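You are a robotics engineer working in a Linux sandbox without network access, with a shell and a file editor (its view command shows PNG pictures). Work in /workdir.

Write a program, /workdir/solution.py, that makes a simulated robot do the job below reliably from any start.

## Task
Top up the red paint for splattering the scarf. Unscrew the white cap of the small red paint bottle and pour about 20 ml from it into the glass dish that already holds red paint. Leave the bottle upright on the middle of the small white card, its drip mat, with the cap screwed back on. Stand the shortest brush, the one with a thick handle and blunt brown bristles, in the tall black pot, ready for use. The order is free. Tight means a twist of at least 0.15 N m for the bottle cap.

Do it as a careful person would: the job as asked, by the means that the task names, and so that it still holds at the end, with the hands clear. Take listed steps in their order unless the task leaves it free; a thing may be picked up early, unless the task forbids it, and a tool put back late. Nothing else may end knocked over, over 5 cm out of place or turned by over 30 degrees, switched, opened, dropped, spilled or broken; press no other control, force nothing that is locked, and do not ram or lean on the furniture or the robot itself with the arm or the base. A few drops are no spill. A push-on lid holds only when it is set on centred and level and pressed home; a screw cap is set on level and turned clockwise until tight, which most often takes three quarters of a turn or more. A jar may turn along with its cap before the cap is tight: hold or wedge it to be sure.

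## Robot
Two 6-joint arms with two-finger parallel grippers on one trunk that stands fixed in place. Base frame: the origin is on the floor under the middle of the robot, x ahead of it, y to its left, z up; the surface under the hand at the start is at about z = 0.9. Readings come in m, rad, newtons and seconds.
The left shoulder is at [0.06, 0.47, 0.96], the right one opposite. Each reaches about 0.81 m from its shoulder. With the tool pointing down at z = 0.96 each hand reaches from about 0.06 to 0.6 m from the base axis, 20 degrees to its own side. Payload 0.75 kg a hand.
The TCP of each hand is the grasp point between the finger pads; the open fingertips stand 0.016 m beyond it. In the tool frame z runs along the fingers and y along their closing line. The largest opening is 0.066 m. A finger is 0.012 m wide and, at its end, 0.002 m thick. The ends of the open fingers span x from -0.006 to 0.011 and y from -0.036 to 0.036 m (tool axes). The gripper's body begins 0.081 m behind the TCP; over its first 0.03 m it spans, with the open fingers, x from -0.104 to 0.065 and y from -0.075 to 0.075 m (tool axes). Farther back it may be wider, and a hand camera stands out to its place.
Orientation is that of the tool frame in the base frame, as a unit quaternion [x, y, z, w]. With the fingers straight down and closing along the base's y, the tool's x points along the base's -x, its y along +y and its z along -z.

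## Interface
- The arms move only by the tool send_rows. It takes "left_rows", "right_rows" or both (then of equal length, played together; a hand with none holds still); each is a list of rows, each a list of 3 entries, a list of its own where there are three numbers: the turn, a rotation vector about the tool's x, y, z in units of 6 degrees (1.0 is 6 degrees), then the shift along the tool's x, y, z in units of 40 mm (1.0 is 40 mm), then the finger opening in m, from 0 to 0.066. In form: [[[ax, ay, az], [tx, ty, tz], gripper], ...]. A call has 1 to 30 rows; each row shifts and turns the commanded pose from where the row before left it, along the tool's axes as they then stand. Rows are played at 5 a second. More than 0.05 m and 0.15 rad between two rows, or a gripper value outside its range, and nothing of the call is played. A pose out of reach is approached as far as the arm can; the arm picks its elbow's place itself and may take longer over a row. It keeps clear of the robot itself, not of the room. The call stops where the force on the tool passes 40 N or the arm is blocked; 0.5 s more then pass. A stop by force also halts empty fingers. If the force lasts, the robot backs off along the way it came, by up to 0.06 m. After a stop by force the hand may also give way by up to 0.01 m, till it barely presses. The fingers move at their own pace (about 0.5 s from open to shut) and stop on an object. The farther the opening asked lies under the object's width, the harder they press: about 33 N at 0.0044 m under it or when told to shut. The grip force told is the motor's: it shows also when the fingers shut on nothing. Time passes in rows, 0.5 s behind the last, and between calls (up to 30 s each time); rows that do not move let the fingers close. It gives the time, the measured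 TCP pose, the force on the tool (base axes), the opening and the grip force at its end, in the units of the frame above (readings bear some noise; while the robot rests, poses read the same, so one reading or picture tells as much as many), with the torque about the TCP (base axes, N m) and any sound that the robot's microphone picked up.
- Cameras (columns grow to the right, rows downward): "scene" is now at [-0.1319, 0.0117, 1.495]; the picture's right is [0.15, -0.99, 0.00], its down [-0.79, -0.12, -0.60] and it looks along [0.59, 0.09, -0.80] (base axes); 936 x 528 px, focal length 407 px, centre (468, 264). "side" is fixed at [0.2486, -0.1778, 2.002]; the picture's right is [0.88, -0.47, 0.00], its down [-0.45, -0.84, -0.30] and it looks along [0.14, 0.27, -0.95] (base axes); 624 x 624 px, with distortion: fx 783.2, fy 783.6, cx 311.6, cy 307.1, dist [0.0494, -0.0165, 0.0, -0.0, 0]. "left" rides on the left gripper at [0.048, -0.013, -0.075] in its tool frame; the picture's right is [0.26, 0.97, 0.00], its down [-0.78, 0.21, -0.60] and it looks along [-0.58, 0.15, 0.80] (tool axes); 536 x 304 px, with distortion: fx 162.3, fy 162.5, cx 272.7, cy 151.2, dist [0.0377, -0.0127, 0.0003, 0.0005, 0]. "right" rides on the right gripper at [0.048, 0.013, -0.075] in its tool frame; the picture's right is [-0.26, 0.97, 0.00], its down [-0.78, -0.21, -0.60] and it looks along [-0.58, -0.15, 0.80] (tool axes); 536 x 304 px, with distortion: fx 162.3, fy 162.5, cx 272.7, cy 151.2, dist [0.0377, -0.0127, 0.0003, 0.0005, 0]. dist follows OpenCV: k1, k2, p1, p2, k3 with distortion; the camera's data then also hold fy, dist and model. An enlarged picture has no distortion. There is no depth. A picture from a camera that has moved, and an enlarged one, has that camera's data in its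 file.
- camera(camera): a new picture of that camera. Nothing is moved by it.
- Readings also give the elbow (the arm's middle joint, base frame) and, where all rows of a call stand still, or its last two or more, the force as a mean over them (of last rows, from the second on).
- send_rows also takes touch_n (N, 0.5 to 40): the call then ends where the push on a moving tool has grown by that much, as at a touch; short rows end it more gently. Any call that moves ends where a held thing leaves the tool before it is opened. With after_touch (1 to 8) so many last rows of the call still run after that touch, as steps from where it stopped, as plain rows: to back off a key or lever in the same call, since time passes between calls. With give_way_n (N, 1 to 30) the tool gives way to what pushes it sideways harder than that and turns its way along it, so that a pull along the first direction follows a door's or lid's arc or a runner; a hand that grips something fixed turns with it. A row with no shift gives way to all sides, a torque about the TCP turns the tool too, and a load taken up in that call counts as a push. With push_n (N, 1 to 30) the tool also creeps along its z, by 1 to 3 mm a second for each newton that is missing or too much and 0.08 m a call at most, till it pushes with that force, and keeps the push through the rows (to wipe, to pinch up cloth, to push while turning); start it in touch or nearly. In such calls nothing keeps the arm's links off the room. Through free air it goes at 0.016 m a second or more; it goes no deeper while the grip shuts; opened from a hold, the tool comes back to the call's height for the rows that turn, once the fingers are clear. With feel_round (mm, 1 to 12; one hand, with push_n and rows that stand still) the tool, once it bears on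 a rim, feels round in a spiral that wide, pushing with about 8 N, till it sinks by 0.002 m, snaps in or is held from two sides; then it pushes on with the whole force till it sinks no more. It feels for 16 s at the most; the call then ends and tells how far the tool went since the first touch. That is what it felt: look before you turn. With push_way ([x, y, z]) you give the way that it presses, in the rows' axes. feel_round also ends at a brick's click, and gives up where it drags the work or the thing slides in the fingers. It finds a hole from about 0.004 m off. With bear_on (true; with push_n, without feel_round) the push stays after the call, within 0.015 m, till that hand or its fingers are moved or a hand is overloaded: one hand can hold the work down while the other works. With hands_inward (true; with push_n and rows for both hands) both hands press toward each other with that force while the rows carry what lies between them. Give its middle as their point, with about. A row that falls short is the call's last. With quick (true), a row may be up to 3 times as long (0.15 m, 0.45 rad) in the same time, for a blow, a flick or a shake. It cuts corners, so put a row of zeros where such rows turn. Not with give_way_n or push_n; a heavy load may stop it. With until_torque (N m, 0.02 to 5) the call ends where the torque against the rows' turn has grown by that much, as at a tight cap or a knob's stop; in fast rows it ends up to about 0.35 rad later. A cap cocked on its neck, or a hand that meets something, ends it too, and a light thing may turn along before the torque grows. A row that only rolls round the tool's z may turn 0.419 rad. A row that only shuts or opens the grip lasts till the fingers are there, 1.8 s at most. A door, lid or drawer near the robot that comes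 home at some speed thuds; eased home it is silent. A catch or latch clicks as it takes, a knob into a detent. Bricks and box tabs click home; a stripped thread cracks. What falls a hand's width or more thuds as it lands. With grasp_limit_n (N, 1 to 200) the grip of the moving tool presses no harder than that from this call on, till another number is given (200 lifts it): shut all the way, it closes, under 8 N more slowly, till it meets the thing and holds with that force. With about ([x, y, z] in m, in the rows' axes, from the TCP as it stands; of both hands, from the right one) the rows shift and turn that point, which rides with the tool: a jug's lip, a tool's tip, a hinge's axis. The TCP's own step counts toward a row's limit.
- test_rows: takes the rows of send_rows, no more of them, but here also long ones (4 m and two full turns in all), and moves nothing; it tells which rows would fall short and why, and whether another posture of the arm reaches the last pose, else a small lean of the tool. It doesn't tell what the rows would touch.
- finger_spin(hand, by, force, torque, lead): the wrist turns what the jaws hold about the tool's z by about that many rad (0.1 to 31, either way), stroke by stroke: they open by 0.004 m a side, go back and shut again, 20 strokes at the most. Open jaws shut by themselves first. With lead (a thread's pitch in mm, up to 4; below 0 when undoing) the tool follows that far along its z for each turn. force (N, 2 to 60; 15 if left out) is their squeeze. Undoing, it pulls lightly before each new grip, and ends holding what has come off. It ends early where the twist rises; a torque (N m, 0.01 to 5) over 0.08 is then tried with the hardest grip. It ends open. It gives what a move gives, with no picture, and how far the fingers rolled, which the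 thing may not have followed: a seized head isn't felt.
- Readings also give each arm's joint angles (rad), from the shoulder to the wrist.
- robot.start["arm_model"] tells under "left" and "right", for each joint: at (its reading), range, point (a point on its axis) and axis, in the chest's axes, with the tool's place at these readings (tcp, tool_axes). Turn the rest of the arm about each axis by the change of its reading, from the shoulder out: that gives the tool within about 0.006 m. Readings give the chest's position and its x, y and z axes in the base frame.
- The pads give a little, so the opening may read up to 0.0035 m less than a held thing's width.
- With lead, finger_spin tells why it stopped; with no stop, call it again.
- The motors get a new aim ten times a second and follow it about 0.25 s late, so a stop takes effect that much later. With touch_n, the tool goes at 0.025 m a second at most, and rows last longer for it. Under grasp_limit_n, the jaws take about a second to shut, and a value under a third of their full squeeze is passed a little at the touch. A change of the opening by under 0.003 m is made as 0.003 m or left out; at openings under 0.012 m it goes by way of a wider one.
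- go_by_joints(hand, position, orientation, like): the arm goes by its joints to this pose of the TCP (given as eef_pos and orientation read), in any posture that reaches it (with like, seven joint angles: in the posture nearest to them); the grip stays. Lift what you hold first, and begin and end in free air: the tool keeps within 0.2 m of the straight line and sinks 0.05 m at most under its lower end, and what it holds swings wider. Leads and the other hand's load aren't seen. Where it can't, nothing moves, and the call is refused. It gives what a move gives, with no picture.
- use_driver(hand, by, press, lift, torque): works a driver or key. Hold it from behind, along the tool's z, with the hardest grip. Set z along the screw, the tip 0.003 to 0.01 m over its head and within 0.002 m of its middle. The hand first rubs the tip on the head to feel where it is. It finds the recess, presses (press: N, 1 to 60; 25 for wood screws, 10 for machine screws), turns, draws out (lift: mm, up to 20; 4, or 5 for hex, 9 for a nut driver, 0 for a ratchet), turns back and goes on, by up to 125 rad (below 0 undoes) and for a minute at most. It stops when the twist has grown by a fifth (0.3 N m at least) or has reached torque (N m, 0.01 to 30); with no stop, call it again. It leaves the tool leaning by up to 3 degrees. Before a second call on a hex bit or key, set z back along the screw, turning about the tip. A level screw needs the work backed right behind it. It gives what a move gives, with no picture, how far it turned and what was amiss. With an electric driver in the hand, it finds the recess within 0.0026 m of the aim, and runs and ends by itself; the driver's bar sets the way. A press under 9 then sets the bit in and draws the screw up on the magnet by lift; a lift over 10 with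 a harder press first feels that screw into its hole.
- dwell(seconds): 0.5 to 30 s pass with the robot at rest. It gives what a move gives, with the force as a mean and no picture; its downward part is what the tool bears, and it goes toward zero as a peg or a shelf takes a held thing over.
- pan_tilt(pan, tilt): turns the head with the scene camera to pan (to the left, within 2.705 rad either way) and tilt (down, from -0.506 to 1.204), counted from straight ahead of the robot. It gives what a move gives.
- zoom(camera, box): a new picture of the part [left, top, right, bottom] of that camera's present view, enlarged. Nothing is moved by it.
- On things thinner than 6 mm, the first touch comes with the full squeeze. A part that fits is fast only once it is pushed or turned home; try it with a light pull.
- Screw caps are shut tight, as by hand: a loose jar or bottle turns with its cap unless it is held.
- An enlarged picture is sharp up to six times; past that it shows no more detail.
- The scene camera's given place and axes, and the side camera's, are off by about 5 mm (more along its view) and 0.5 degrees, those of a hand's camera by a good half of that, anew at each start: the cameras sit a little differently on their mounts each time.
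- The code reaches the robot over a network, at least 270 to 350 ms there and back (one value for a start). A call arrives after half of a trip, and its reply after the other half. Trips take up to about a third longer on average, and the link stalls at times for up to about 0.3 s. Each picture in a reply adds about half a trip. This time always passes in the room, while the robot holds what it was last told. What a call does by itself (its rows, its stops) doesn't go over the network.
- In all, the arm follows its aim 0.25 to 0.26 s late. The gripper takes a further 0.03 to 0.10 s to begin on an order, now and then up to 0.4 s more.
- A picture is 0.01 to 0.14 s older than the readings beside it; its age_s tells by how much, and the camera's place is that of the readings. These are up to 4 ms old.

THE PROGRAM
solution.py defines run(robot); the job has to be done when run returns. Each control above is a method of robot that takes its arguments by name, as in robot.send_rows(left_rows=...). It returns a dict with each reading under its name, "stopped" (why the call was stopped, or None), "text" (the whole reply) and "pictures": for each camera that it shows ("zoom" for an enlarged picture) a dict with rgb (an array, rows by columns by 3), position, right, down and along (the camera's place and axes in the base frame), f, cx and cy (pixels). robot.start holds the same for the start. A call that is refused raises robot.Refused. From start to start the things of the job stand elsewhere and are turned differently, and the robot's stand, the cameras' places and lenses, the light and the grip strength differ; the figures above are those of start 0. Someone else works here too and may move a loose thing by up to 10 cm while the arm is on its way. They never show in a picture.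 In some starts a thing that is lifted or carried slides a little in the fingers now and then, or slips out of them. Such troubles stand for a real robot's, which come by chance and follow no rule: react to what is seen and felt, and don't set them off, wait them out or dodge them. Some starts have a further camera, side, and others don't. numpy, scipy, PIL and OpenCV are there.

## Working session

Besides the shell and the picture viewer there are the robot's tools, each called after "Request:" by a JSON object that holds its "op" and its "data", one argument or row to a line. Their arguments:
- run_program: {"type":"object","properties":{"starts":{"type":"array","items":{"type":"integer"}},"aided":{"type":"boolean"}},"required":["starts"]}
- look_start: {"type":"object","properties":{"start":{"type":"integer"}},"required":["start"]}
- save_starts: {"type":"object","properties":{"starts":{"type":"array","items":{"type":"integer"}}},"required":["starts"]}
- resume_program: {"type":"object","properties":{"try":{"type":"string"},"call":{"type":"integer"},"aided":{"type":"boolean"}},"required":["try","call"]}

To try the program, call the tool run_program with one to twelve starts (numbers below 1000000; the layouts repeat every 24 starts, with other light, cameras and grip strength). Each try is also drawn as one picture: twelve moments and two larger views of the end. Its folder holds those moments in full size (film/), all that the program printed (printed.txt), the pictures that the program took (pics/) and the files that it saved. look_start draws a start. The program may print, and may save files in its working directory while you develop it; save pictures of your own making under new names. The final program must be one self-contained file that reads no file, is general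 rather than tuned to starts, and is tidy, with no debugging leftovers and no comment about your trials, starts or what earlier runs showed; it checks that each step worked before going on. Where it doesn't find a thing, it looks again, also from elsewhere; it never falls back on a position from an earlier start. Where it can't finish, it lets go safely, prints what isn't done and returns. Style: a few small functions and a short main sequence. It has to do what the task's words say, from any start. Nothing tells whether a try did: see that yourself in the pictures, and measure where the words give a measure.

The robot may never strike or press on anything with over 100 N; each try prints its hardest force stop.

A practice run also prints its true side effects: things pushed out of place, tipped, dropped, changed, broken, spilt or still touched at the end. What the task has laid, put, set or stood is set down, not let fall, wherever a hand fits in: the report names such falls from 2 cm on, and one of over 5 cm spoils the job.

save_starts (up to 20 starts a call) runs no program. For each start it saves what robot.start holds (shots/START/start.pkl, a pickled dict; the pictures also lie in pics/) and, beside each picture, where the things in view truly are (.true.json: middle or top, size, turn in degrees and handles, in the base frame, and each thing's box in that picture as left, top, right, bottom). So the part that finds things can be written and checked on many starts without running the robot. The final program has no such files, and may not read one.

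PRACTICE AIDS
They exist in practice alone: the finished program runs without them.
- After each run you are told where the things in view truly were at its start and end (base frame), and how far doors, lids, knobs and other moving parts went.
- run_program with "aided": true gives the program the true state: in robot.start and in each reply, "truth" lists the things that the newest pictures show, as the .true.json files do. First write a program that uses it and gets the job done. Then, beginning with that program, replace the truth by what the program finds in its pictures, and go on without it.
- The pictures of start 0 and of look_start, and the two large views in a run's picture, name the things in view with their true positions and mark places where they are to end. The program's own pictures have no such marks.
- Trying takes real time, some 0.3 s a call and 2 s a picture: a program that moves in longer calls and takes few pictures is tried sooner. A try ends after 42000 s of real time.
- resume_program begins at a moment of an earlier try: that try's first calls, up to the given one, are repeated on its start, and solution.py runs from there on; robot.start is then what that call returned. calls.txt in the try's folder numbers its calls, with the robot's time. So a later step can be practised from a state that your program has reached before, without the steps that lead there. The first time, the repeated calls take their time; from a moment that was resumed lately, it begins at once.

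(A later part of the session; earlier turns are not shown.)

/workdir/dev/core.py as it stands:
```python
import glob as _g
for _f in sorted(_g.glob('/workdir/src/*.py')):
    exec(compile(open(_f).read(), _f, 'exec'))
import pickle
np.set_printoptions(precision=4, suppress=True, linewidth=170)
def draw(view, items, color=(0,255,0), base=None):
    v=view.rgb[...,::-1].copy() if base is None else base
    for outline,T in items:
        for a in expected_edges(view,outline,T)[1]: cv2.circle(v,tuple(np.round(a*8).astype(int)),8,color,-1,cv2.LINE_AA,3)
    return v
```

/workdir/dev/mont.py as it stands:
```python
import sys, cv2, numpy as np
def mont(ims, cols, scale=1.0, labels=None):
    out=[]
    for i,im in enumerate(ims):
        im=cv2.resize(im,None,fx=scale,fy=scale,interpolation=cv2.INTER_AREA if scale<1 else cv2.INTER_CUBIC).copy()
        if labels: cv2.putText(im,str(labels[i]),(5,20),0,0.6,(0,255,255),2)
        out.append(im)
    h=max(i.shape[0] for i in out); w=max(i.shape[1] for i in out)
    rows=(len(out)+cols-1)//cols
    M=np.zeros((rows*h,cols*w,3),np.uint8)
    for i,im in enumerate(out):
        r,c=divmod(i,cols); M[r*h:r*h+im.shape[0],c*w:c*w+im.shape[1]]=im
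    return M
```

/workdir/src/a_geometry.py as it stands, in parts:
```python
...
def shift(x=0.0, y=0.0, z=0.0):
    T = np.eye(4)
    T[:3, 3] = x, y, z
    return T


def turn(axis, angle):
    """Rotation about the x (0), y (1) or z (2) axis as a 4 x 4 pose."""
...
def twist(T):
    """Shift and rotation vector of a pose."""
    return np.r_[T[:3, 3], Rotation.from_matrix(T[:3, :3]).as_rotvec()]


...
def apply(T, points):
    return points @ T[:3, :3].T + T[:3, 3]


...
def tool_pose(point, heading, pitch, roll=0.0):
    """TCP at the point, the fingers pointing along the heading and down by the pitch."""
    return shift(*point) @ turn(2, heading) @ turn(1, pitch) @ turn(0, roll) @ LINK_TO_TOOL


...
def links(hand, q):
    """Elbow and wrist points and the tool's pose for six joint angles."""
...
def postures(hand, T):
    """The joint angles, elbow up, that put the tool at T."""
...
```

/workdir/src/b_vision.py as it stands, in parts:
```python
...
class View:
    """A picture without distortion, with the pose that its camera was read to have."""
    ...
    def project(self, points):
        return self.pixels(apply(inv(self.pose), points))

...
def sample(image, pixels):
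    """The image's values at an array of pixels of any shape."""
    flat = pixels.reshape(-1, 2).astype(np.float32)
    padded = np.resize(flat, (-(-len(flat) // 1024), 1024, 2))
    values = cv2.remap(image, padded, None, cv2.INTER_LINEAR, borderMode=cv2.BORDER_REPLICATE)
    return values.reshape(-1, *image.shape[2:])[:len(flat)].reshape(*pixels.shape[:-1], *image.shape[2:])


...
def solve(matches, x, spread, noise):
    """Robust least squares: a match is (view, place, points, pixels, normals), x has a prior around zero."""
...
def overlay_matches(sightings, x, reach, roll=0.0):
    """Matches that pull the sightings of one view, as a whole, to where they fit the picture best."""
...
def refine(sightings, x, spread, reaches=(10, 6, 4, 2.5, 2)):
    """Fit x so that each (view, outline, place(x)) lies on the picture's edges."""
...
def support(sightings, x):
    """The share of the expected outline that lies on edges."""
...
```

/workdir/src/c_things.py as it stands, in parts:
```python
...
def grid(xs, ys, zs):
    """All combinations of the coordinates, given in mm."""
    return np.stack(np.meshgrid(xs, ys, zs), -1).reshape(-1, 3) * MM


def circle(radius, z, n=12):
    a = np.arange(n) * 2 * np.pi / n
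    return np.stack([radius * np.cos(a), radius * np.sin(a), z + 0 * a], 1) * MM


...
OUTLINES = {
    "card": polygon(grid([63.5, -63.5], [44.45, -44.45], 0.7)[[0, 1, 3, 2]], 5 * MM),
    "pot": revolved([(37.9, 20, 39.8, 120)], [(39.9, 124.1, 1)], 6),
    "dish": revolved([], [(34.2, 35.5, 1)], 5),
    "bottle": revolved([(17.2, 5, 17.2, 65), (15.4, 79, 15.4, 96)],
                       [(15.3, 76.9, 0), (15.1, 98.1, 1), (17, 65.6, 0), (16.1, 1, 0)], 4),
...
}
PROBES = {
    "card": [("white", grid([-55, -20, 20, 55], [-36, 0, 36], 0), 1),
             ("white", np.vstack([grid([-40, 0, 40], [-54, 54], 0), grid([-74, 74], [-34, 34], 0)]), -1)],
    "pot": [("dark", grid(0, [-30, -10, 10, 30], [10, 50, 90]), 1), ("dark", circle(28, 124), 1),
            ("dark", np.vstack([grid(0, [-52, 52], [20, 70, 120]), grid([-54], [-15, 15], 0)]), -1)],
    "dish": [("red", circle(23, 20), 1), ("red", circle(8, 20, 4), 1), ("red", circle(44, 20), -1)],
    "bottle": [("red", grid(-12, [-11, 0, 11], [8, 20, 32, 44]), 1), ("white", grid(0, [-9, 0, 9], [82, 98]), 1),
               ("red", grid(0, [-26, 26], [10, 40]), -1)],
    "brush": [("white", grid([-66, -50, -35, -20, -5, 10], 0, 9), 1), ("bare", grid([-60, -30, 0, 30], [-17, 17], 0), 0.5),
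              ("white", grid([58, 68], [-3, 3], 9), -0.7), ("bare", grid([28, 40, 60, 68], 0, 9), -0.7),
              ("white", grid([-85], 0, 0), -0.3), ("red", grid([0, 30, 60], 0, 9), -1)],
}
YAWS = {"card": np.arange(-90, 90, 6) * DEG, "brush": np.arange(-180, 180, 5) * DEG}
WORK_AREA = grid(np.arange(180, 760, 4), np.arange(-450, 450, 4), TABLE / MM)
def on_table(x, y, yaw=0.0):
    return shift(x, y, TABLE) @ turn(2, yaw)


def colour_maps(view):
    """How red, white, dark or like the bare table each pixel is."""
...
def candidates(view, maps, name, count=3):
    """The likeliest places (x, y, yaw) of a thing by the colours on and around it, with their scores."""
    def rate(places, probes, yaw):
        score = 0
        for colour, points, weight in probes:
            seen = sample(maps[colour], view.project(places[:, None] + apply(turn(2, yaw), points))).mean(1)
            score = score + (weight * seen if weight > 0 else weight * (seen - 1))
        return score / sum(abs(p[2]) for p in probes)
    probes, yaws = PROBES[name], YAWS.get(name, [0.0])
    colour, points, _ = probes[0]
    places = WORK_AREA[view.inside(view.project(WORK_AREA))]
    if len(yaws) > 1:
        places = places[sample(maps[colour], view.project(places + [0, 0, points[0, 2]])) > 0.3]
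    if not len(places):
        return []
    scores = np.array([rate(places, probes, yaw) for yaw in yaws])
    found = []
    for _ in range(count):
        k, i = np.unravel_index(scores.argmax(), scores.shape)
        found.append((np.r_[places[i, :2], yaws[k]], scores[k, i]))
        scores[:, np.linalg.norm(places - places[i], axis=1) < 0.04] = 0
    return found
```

View /workdir/dev/m.png

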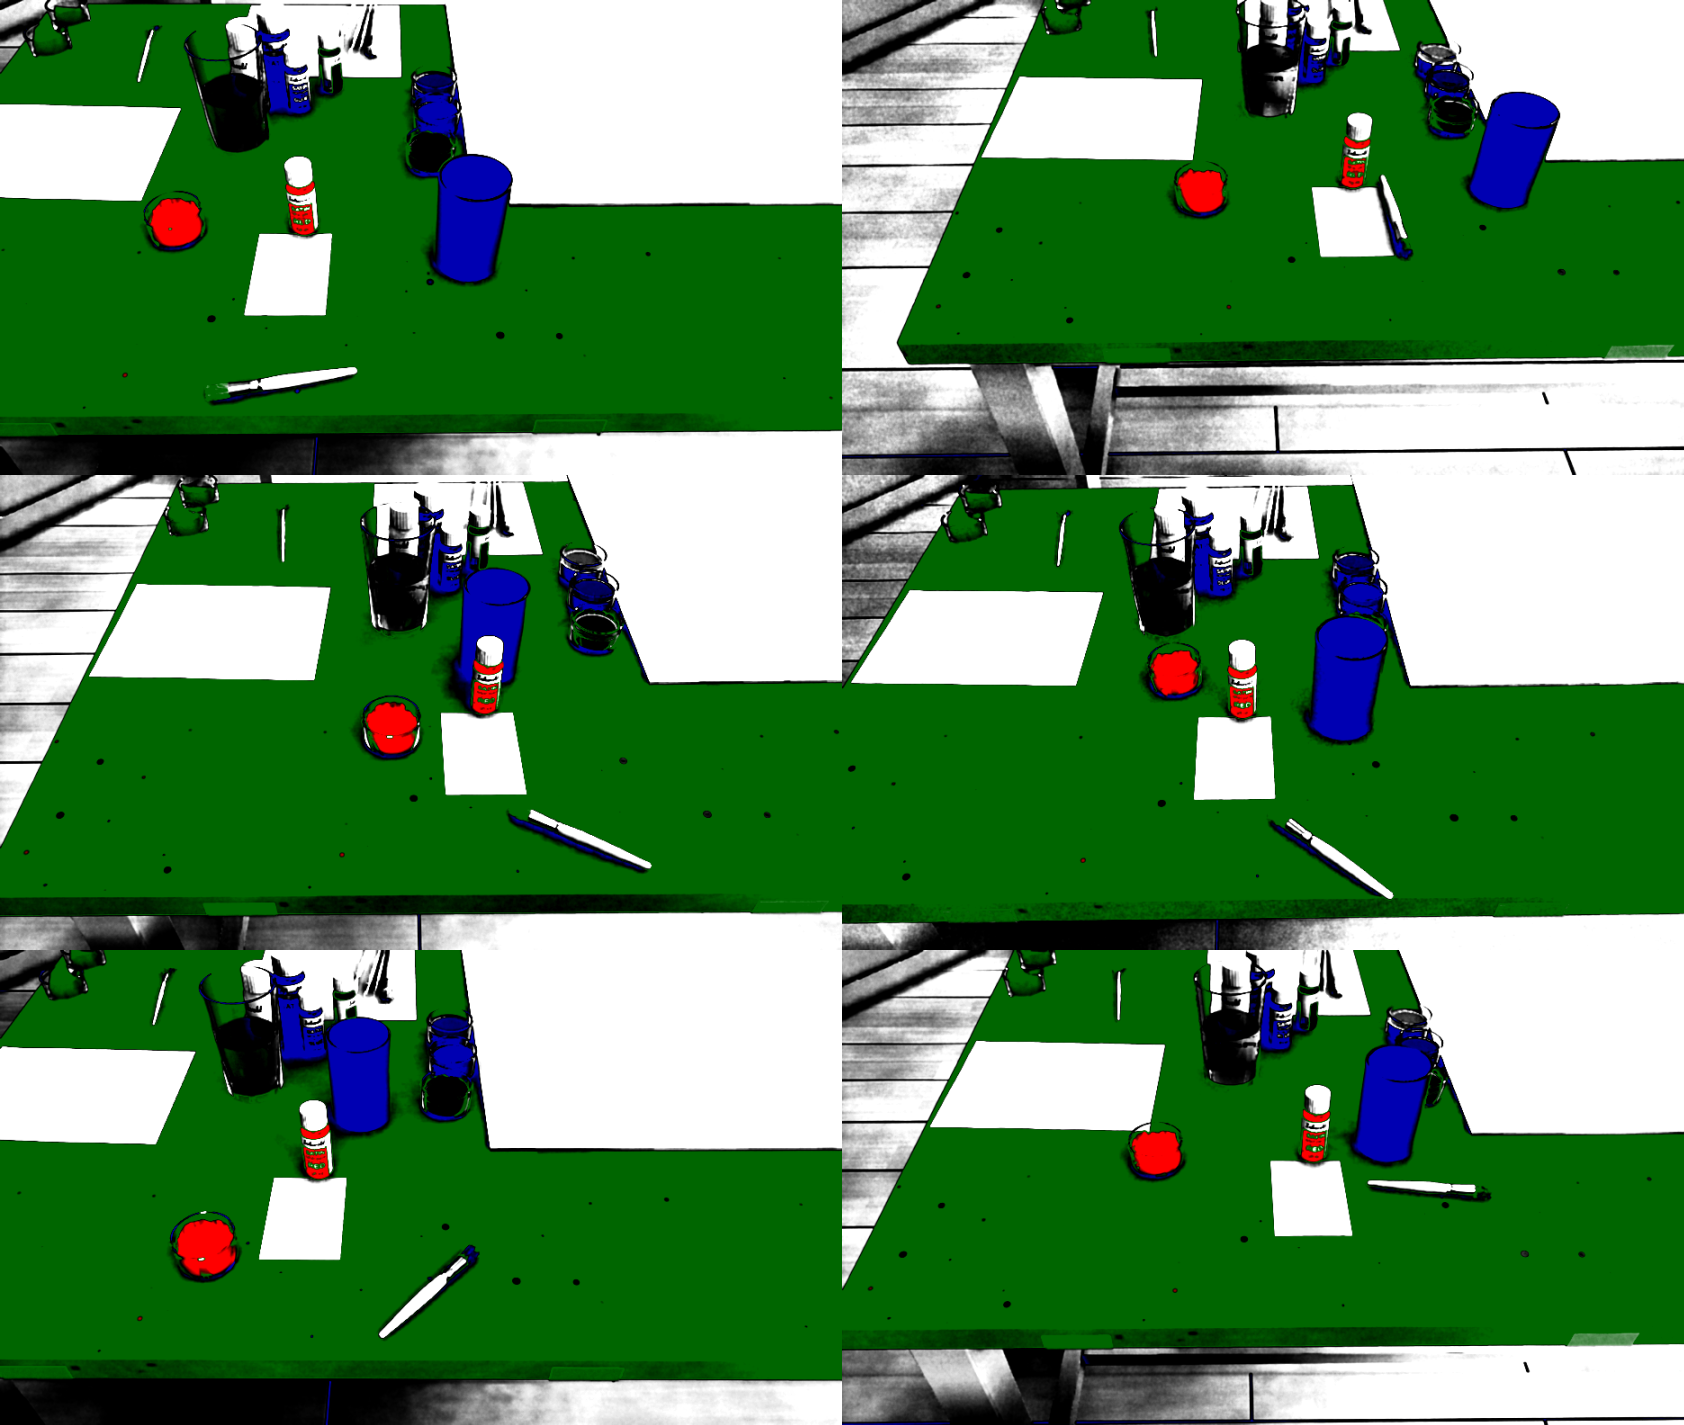

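View /workdir/dev/m1.png

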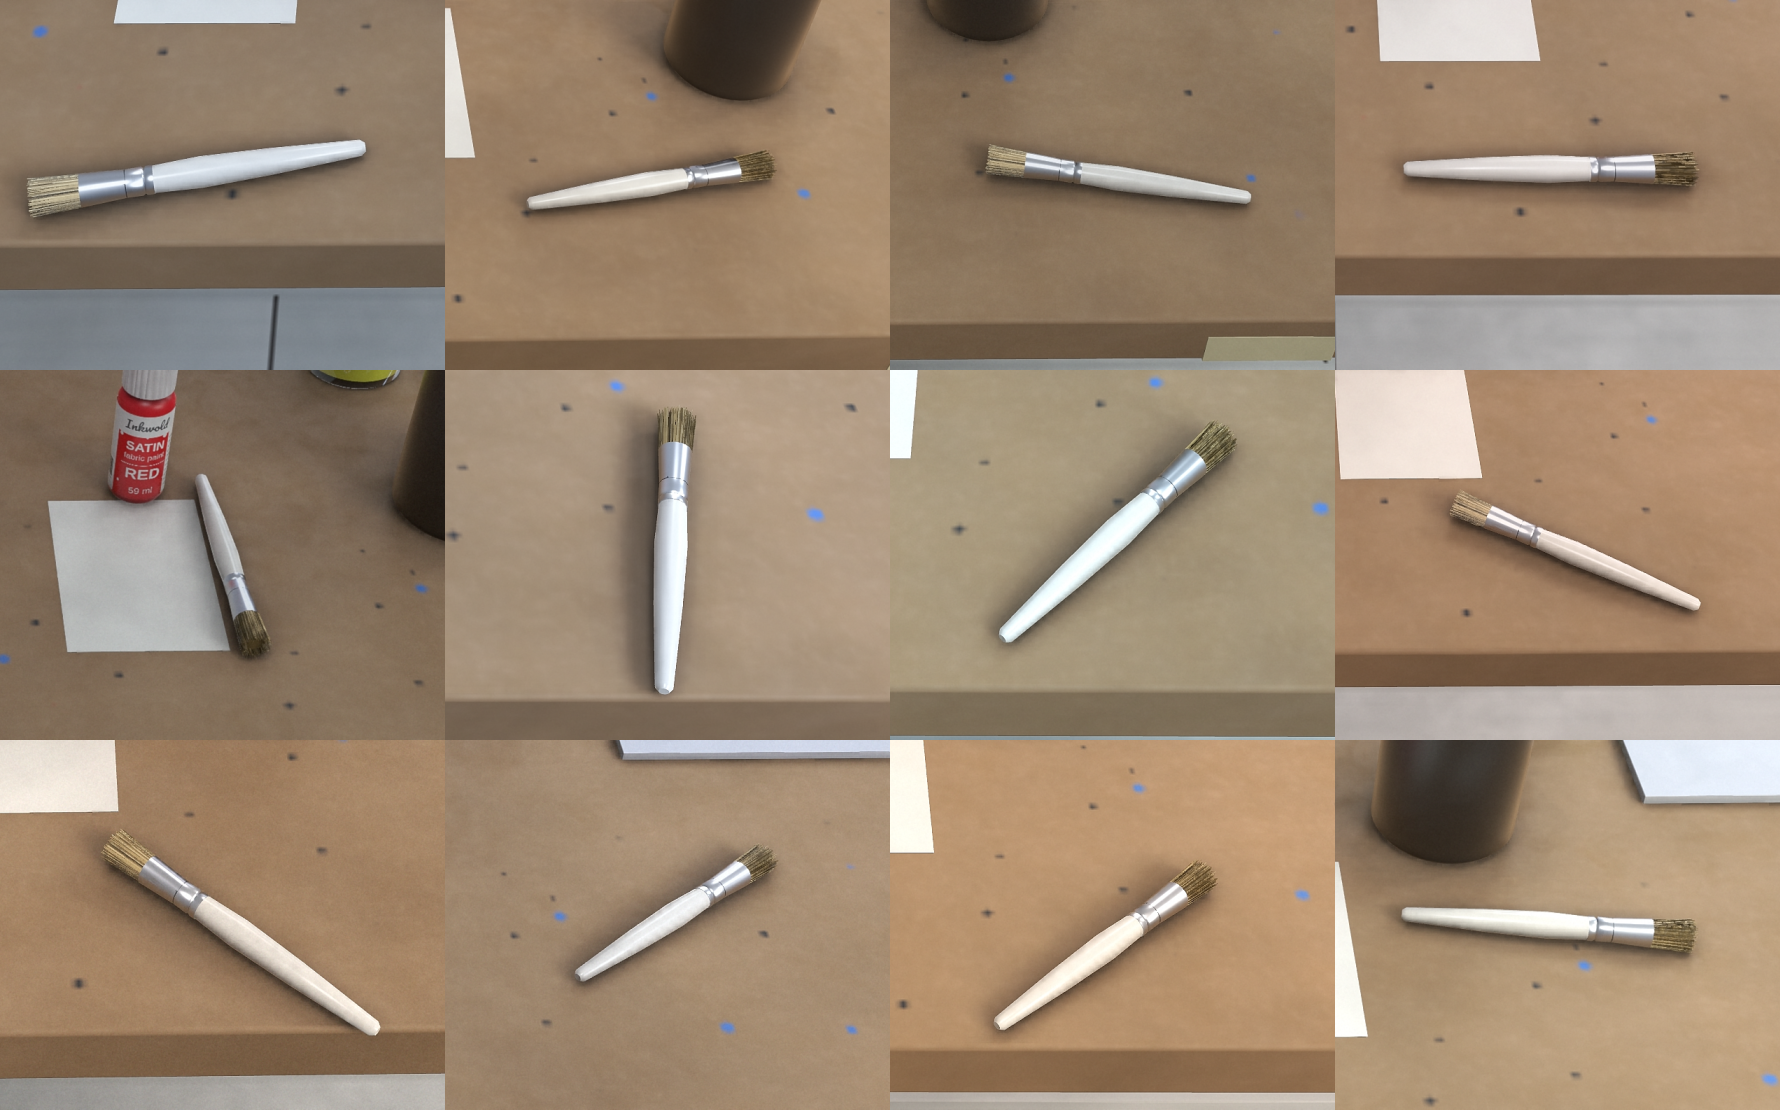

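```bash
cd /workdir; python - <<'E'
s=open('src/c_things.py').read()
a=s.index('PROBES = {'); b=s.index('YAWS =')
s=s[:a]+'''PROBES = {
    "card": [("white", True, grid([-55, -20, 20, 55], [-36, 0, 36], 0)),
             ("white", False, np.vstack([grid([-40, 0, 40], [-54, 54], 0), grid([-74, 74], [-34, 34], 0)]))],
    "pot": [("dark", True, grid(0, [-30, -10, 10, 30], [10, 50, 90])), ("dark", True, circle(28, 124)),
            ("dark", False, np.vstack([grid(0, [-52, 52], [20, 70, 120]), grid([-54], [-15, 15], 0)]))],
    "dish": [("red", True, circle(23, 20)), ("red", True, circle(8, 20, 4)), ("red", False, circle(44, 20))],
    "bottle": [("red", True, grid(-12, [-11, 0, 11], [8, 20, 32, 66])), ("white", True, grid(0, [-9, 0, 9], [86, 98])),
               ("red", False, grid(0, [-24, 24], [10, 25, 40])), ("white", False, grid(0, [-24, 24], [70, 90]))],
    "brush": [("white", True, grid([-68, -52, -36, -20, -4, 12], 0, 9)), ("white", False, grid([-60, -30, 0, 30], -14, 9)),
              ("white", False, grid([-60, -30, 0, 30], 14, 9)), ("white", False, grid([-82, 60, 70], 0, 9))],
}
'''+s[b:]
a=s.index('    def rate('); b=s.index('    places = WORK_AREA[')
s=s[:a]+'''    def rate(places, yaw):
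        score = 1
        for colour, wanted, points in PROBES[name]:
            seen = sample(maps[colour], view.project(places[:, None] + apply(turn(2, yaw), points))).mean(1)
            score = score * (seen if wanted else 1 - 0.8 * seen)
        return score
    yaws, (colour, _, points) = YAWS.get(name, np.zeros(1)), PROBES[name][0]
'''+s[b:]
s=s.replace('rate(places, probes, yaw)','rate(places, yaw)')
s=s.replace("        scores[:, np.linalg.norm(places - places[i], axis=1) < 0.04] = 0","        scores[np.ix_(np.cos(yaws - yaws[k]) > -0.5, np.linalg.norm(places - places[i], axis=1) < 0.05)] = 0")
s+='''def fit_place(name, sightings_at, place, reach, roll=0.0):
    """Fit a thing's place (x, y, yaw), from a guess, to pictures. Gives it with the edges' support."""
    sightings = sightings_at(lambda x: on_table(*(place + x)))
    spread, x = np.array([0.02, 0.02, 0.2 if name in YAWS else 1e-6]), np.zeros(3)
    matches = overlay_matches(sightings[:1], x, reach, roll if name in YAWS else 0)
    if matches:
        x = refine(sightings, solve(matches, x, spread, 2), spread, (6, 4, 2.5, 2))
    return place + x, support(sightings, x)


'''
open('src/c_things.py','w').write(s)
E
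cat > dev/t2.py <<'E'
from core import *
from mont import mont
import time
NM={'card':'blank gift card','pot':'brush pot','dish':'red paint dish','bottle':'paint bottle','brush':'stencil brush'}
ims=[]
for s in (0,1,4,5,9,10,11,14,17,19,21,22):
    L=pickle.load(open(f'runs/007_start{s}/log.pkl','rb')); v=View(L['mid']); t=time.time(); maps=colour_maps(v); o=''
    for n in NM:
        c=candidates(v,maps,n); T=L['T'][NM[n]]; z=View(L['zoom'][NM[n]])
        o+=f"\n   {n}"
        for p,sc in c:
            if sc<.5*c[0][1]: continue
            p2,sup=fit_place(n,lambda pl:[(z,OUTLINES[n],lambda x:inv(z.pose)@pl(x))],p,30,6*DEG)
            o+=f" | {(p2[:2]-T['centre'][:2])*1e3//1} {(p2[2]/DEG-T['yaw']+180)%360-180 if n in YAWS else 0:.0f} {sc:.2f} {sup:.2f}"
            if n=='brush' and s in (0,17,9): ims.append(draw(z,[(OUTLINES[n],inv(z.pose)@on_table(*p2))]))
    print(s,o,round(time.time()-t,1))
cv2.imwrite('dev/m.png',mont(ims,2,.9))
E
python dev/t2.py
```

```text
0 
   card | [ 8. 14.] 0 1.00 0.60 | [179. 288.] -84 0.63 0.00 | [287. 260.] 6 0.62 0.00
   pot | [11. 12.] 0 0.98 0.68 | [-32.  15.] 0 0.50 0.23
   dish | [ 9. 16.] 0 0.93 0.88
   bottle | [11. 15.] 0 0.88 0.96
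   brush | [10. -9.] 177 1.00 0.47 | [ 7. 11.] -1 1.00 0.93 | [ 15. -49.] 173 0.77 0.37 1.8
1 
   card | [-1.  8.] 1 1.00 0.88 | [267. 252.] 6 0.63 0.00 | [162. 275.] -91 0.62 0.40
   pot | [ 1. 11.] 0 0.99 0.89 | [-33.  32.] 0 0.65 0.24
   dish | [-2.  6.] 0 0.98 0.70
   bottle | [-1.  9.] 0 0.83 0.93
   brush | [1. 9.] 1 1.00 0.91 | [-2. 23.] -178 1.00 0.48 | [  9. -31.] 4 0.72 0.47 1.6
4 
   card | [2. 0.] 0 1.00 1.00 | [189. 247.] -2 0.65 0.57 | [271. 244.] 6 0.64 0.00
   pot | [6. 1.] 0 0.96 0.81 | [-23.   4.] 0 0.66 0.35
   dish | [2. 0.] 0 0.90 0.86
   bottle | [4. 1.] 0 0.86 0.94
   brush | [ -1. -24.] 177 1.00 0.52 | [ 4. -1.] -0 1.00 0.89 | [ -9. -58.] 174 0.80 0.33 1.5
5 
   card | [10.  3.] 0 1.00 0.99 | [283. 248.] 6 0.65 0.00 | [ 170. -293.] 84 0.64 0.00
   pot | [13.  3.] 0 0.86 0.74 | [-60.  20.] 0 0.54 0.30
   dish | [10.  3.] 0 0.97 0.88
   bottle | [13.  3.] 0 0.81 0.90 | [-22. 222.] 0 0.41 0.00
   brush | [10.  4.] 1 1.00 0.89 | [10. 10.] -177 1.00 0.48 | [  9. -40.] -2 0.81 0.41 1.6
9 
   card | [-2. -2.] 1 1.00 0.99 | [-261. -138.] -90 0.68 0.00 | [-261.  -86.] -90 0.68 0.00
   pot | [ 3. -2.] 0 1.00 0.77 | [-37.  19.] 0 0.89 0.34 | [-66.  27.] 0 0.51 0.19
   dish | [-5. -1.] 0 0.97 0.84
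   bottle | [ 0. -1.] 0 0.73 0.92
   brush | [ 0. -2.] 0 1.00 0.81 | [14. -1.] -178 0.98 0.46 | [-245.  283.] -93 0.62 0.00 1.8
10 
   card | [ 9. -4.] -0 1.00 0.74 | [203. 248.] -12 0.64 0.00 | [319. 432.] -84 0.63 0.00
   pot | [16. -4.] 0 1.00 0.57 | [-8. -1.] 0 0.80 0.47
   dish | [10. -3.] 0 1.00 0.77
   bottle | [13. -4.] 0 0.80 0.89
   brush | [ 9. -4.] -0 1.00 0.81 | [ 0. -2.] 180 1.00 0.55 | [ 40. -13.] 2 0.76 0.53 1.7
11 
   card | [16. -3.] -0 1.00 0.54 | [195. 268.] -84 0.65 0.00 | [303. 244.] 6 0.62 0.00
   pot | [32. -2.] 0 0.94 0.73 | [-48.  -5.] 0 0.65 0.36
   dish | [16.  0.] 0 0.97 0.86
   bottle | [23. -3.] 0 0.89 0.72
   brush | [15. -4.] 0 1.00 0.75 | [9. 1.] 179 1.00 0.53 | [-31.  35.] -175 0.83 0.39 1.7
14 
   card | [ 3. -8.] 0 1.00 1.00 | [278. 236.] 6 0.65 0.00 | [191. 239.] -2 0.64 0.67
   pot | [ 5. -7.] 0 0.75 0.85 | [-56.   7.] 0 0.50 0.42
   dish | [ 3. -8.] 0 0.98 0.91
   bottle | [ 5. -8.] 0 0.79 0.91
   brush | [ -7. -26.] 177 1.00 0.53 | [ 4. -8.] -0 1.00 0.95 | [367. 212.] 124 0.82 0.00 1.5
17 
   card | [-5. -6.] 0 1.00 0.86 | [259. 236.] 6 0.64 0.00 | [179. 240.] -12 0.63 0.00
   pot | [-2. -4.] 0 0.96 0.86 | [-48.   9.] 0 0.56 0.28
   dish | [-8. -7.] 0 0.97 0.77
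   bottle | [-4. -5.] 0 0.80 0.87
   brush | [-20. -25.] 178 1.00 0.58 | [-4. -7.] 0 1.00 0.91 | [309.  83.] -38 0.65 0.00 1.6
19 
   card | [ 8. -5.] 0 1.00 0.95 | [303. 262.] 78 0.65 0.00 | [311. 426.] -84 0.63 0.00
   pot | [11. -4.] 0 0.79 0.66 | [-57.  -2.] 0 0.49 0.30
   dish | [ 8. -4.] 0 0.98 0.88
   bottle | [11. -5.] 0 0.90 0.90
   brush | [ 20. -22.] 0 1.00 0.56 | [ 5. -1.] -178 1.00 0.64 | [4. 0.] 1 0.83 0.88 1.5
21 
   card | [-18.   3.] -0 1.00 0.50 | [257. 446.] -12 0.63 0.00 | [149. 266.] -84 0.62 0.03
   pot | [-21.   5.] 0 0.84 0.69 | [-51.  11.] 0 0.53 0.30
   dish | [-18.   3.] 0 0.96 0.51
   bottle | [-17.   4.] 0 0.96 0.88
   brush | [-13.   6.] 0 1.00 0.87 | [-19.  13.] -179 1.00 0.53 | [-50.  49.] -175 0.80 0.42 1.7
22 
   card | [0. 5.] 0 1.00 1.00 | [193. 248.] -6 0.62 0.00 | [269. 248.] 6 0.62 0.00
   pot | [3. 5.] 0 0.99 0.76 | [-44.  15.] 0 0.64 0.27 | [ 45. -10.] 0 0.57 0.39
   dish | [-1.  6.] 0 1.00 0.86
   bottle | [3. 5.] 0 0.77 0.92
   brush | [2. 5.] 2 1.00 0.89 | [ 4. 34.] -175 1.00 0.53 | [ -3. -39.] 5 0.64 0.41 1.8
```

View /workdir/dev/m.png

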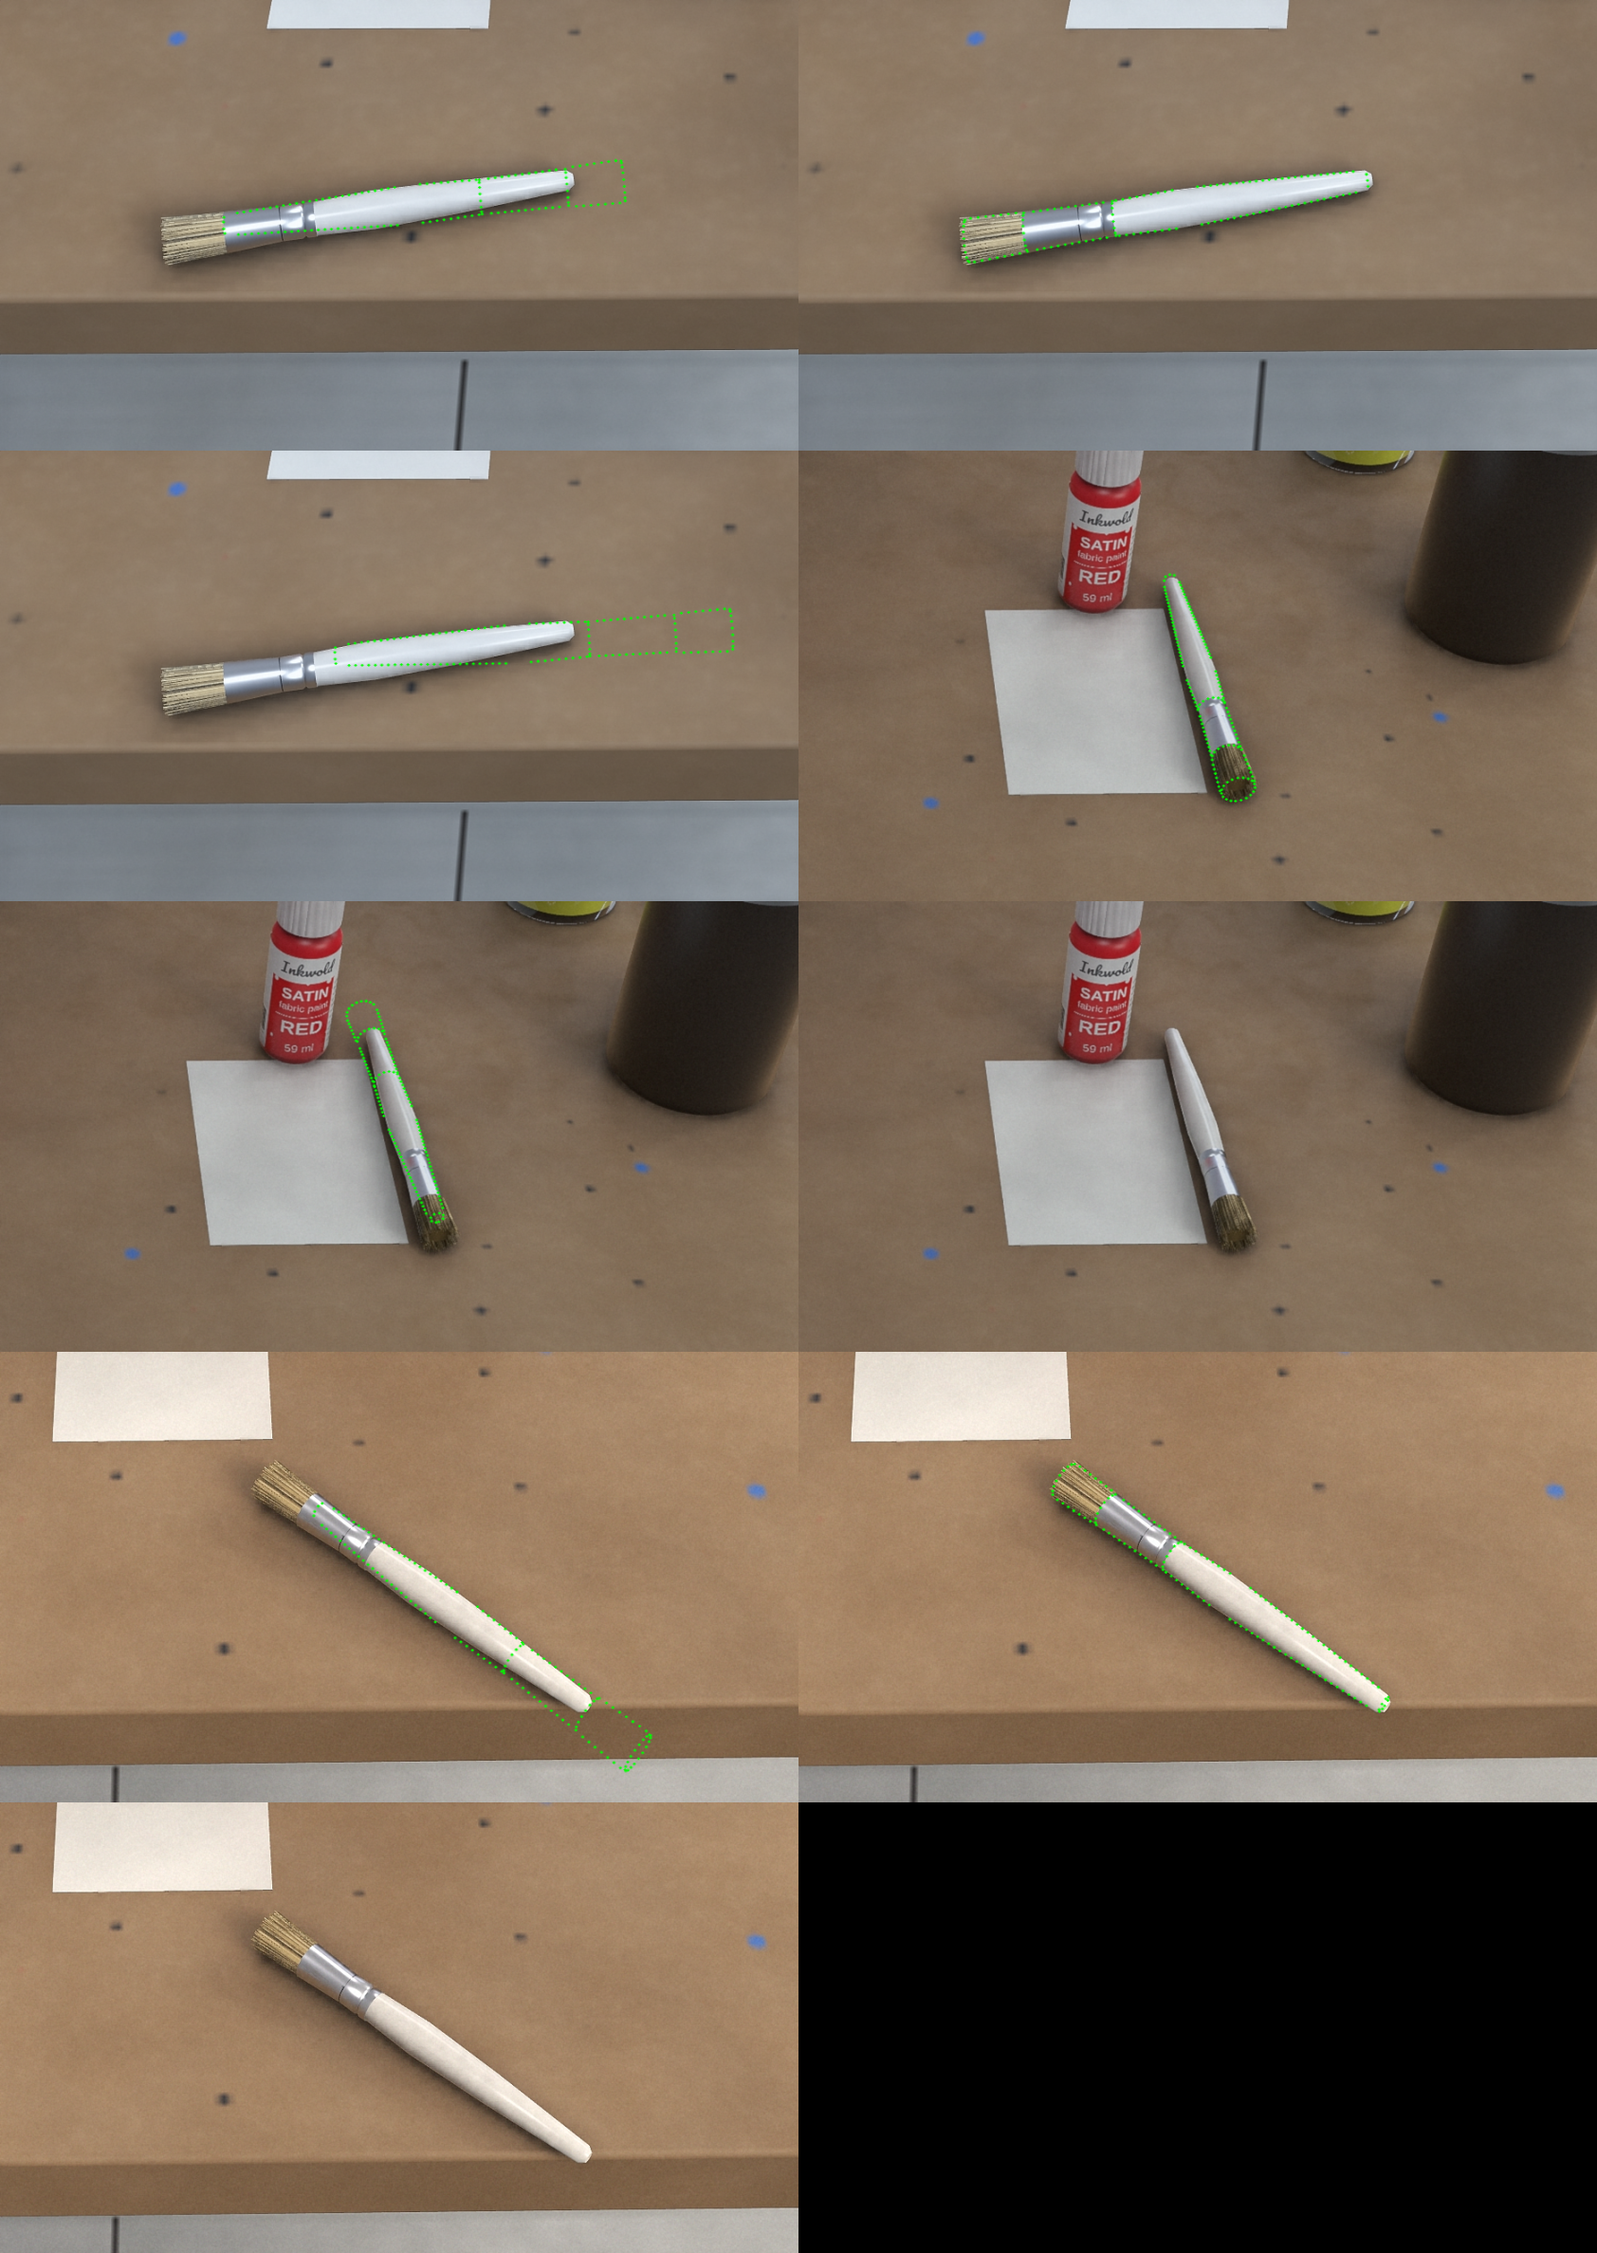

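```bash
cd /workdir; sed -i 's/("white", True, grid(\[-68, -52, -36, -20, -4, 12\], 0, 9))/("white", True, grid([-69, -60, -40, -20, 0, 15, 35, 46], 0, 9))/' src/c_things.py; python dev/t2.py | grep brush
cat > solution.py <<'E'
import sys; sys.path.insert(0,'/workdir/dev')
from core import *
def rp(r,h):
    T=shift(*r[h+'_eef_pos']); T[:3,:3]=Rotation.from_quat(r[h+'_orientation']).as_matrix(); return T
def row(A,B):
    v=twist(inv(A)@B); return [(v[3:]/(6*DEG)).tolist(),(v[:3]/.04).tolist(),.066]
def run(robot):
    h='right'; T=tool_pose([.33,-.1,1.15],50*DEG,90*DEG); q=postures(h,T)[0]
    r=robot.go_by_joints(hand='left',position=[.25,.5,1.16],orientation=[0,1,0,0])
    r=robot.go_by_joints(hand=h,position=T[:3,3].tolist(),orientation=Rotation.from_matrix(T[:3,:3]).as_quat().tolist(),like=np.insert(q,2,0).tolist())
    log=[]; q0=q.copy()
    def rec(r,tag): log.append((tag,r['time_s'],q-q0,np.delete(r[h+'_joint angles'],2)-q0,rp(r,h),r[h+'_ft_force']))
    rec(r,'go')
    for j in (0,1,2,3,4,5):
        s=.006 if j==1 else .003
        for d in [1]*8+[0]*2+[-1]*12+[1]*4:
            if d==0: r=robot.dwell(seconds=3)
            else:
                q2=q.copy(); q2[j]+=d*s
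                r=robot.send_rows(right_rows=[row(links(h,q)[2],links(h,q2)[2])]); q=q2
            rec(r,j)
    pickle.dump(log,open('log.pkl','wb'))
E
```

```text
   brush | [ 7. 11.] -1 1.00 0.93 | [ 10. -10.] 176 1.00 0.50 | [ 16. -29.] 2 0.59 0.45 1.9
   brush | [1. 9.] 1 1.00 0.91 | [-1. 16.] -179 1.00 0.62 | [  7. -15.] -176 0.58 0.55 1.9
   brush | [  0. -22.] 177 1.00 0.55 | [ 4. -1.] -0 1.00 0.90 | [11. 39.] 2 0.62 0.44 1.8
   brush | [10.  4.] 1 1.00 0.89 | [ 9. 23.] -176 1.00 0.49 | [430. 180.] -84 0.57 0.00 1.8
   brush | [ 5. -2.] -178 0.95 0.53 | [ 0. -2.] 0 0.94 0.81 | [-245.  287.] -93 0.60 0.00 2.1
   brush | [ 9. -4.] -0 0.99 0.80 | [-4. -1.] -179 0.99 0.46 | [ 30. -14.] 175 0.55 0.40 1.8
   brush | [11. -1.] 0 1.00 0.84 | [9. 1.] 179 1.00 0.53 | [-31.  35.] -175 0.62 0.39 1.8
   brush | [ -7. -26.] 177 1.00 0.53 | [ 4. -8.] -0 1.00 0.96 | [407. 216.] 124 0.69 0.00 1.9
   brush | [-20. -25.] 178 1.00 0.58 | [-4. -7.] 0 1.00 0.91 | [277.  75.] -38 0.55 0.00 1.9
   brush | [ 9. -7.] 1 1.00 0.88 | [ 6. -2.] -178 1.00 0.65 | [ 25. -24.] -174 0.62 0.52 1.8
   brush | [-13.   6.] 0 1.00 0.90 | [-19.  13.] -179 1.00 0.56 | [  3. -13.] -178 0.61 0.46 1.7
   brush | [2. 5.] 2 1.00 0.89 | [ 4. 34.] -175 1.00 0.54 | [  0. -21.] -176 0.60 0.43 2.0
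```

Request:
{"op": "run_program", "data": {
  "starts": [0]
}}

```text
start 0: the program ran to its end; ended at 205 s after 158 calls; force stops 0; side effects: none; picture: runs/008_start0/film.png
truly, at the start (base frame, m): paint bottle middle [0.501, 0.1, 0.948], turned -90.0 degrees; red paint dish middle [0.494, 0.255, 0.918], turned 154.0 degrees; blank gift card middle [0.425, 0.11, 0.9], turned 0.0 degrees; stencil brush middle [0.272, 0.103, 0.907], turned 101.0 degrees; brush pot middle [0.448, -0.097, 0.962], turned -63.0 degrees; bottle cap middle [0.502, 0.1, 0.988], turned -90.0 degrees
truly, at the end (base frame, m): paint bottle middle [0.501, 0.1, 0.948], turned -90.0 degrees; red paint dish middle [0.494, 0.255, 0.918], turned 154.0 degrees; blank gift card middle [0.425, 0.11, 0.9], turned 0.0 degrees; stencil brush middle [0.272, 0.103, 0.907], turned 101.0 degrees; brush pot middle [0.448, -0.097, 0.962], turned -63.0 degrees; bottle cap middle [0.502, 0.1, 0.988], turned -90.0 degrees; yellow paint dish middle [0.631, -0.062, 0.918], turned 70.0 degrees; black paint dish middle [0.712, -0.075, 0.918], turned 30.0 degrees
```

```bash
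cd /workdir; cat > dev/t4.py <<'E'
from core import *
L=pickle.load(open('runs/008_start0/log.pkl','rb'))
for j in range(6):
    S=[l for l in L if l[0]==j]
    print(j,'cmd ',np.array([l[2][j] for l in S]).__mul__(1e3).round().astype(int))
    print(j,'read',np.array([l[3][j] for l in S]).__mul__(1e3).round().astype(int))
    print('  others range',(np.ptp(np.array([l[3] for l in S]),axis=0)*1e3).round())
    if j in(1,2): print('  fz',np.array([l[5][2] for l in S]), '\n  z',(np.array([l[4][2,3] for l in S])*1e3-1150).round(1))
print(np.diff([l[1] for l in L])[:12])
E
python dev/t4.py
```

```text
0 cmd  [  3   6   9  12  15  18  21  24  24  24  21  18  15  12   9   6   3   0  -3  -6  -9 -12  -9  -6  -3   0]
0 read [ -1   6   8  11  15  15  22  23  25  25  25  25  20  18  15   8   4   1  -3  -5  -8 -10 -10  -8  -6  -3]
  others range [35.  7. 43.  6. 28.  7.]
1 cmd  [  6  12  18  24  30  36  42  48  48  48  42  36  30  24  18  12   6   0  -6 -12 -18 -24 -18 -12  -6   0]
1 read [25 25 25 27 27 58 62 65 69 71 71 71 71 57 55 55 37 36 36 34 32 15 13 13 13 13]
  others range [ 4. 58. 57.  5. 40.  2.]
  fz [  2.3  10.1   7.2   7.2   6.9 -14.    9.8 -14.  -10.9  -7.    4.8 -11.4  -6.8   8.6  -9.4  -8.6  15.  -11.2  14.8  -9.8  -9.   10.  -12.2  12.6  12.1  -9.1] 
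  z [-11.9 -13.3 -13.3 -16.1 -20.2 -21.9 -29.7 -28.6 -28.1 -28.1 -31.4 -25.3 -30.8 -31.2 -29.3 -28.3 -23.7 -18.  -17.3 -16.8 -14.6 -10.1  -4.8  -6.5 -12.3 -10.3]
2 cmd  [  3   6   9  12  15  18  21  24  24  24  21  18  15  12   9   6   3   0  -3  -6  -9 -12  -9  -6  -3   0]
2 read [46 46 36 34 34 36 27 37 39 41 41 20 18 34 20 18  3 -1 17 10 -1 10 13  6 22 22]
  others range [ 0.  3. 47.  0. 30.  0.]
  fz [ 12.1  -0.1 -13.7  -3.   -4.6  11.4 -15.3   9.9   7.3   5.5 -13.4 -14.7 -14.   -0.8 -14.8   8.1 -15.8 -14.9   8.3 -13.6   4.8  12.8  11.4   8.9   1.2  -5.6] 
  z [-17.6 -17.5 -14.8 -14.6 -14.5 -15.1 -12.6 -15.4 -15.9 -16.3 -16.3 -11.6 -11.5 -15.6 -12.  -11.8  -7.4  -6.5 -11.4  -9.6  -6.9  -9.7 -10.7  -8.9 -12.7 -12.6]
3 cmd  [  3   6   9  12  15  18  21  24  24  24  21  18  15  12   9   6   3   0  -3  -6  -9 -12  -9  -6  -3   0]
3 read [  0   3   5  10  12  12  12  23  23  23  23  23  17  17   5   7   7   2   2   2 -10 -12 -12 -12  -7  -7]
  others range [ 2.  1. 36. 35. 25.  2.]
4 cmd  [  3   6   9  12  15  18  21  24  24  24  21  18  15  12   9   6   3   0  -3  -6  -9 -12  -9  -6  -3   0]
4 read [  1   1  -8   6   1   6   9   9  11   9  11  18   6  22  29  13  -1  -1   1  -6 -20 -20 -22 -22  -8  -8]
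  others range [ 0. 14. 57. 10. 51.  0.]
5 cmd  [  3   6   9  12  15  18  21  24  24  24  21  18  15  12   9   6   3   0  -3  -6  -9 -12  -9  -6  -3   0]
5 read [ -2   5   5   5   9  11  11  19  23  23  23  23  16  16  16  11  11   4   0   0  -3  -9 -10 -10  -5  -5]
  others range [ 0.  5. 40.  6. 22. 33.]
[1.1 1.  1.1 1.  1.  1.1 1.1 1.  3.8 4.  1.  1.1]
```

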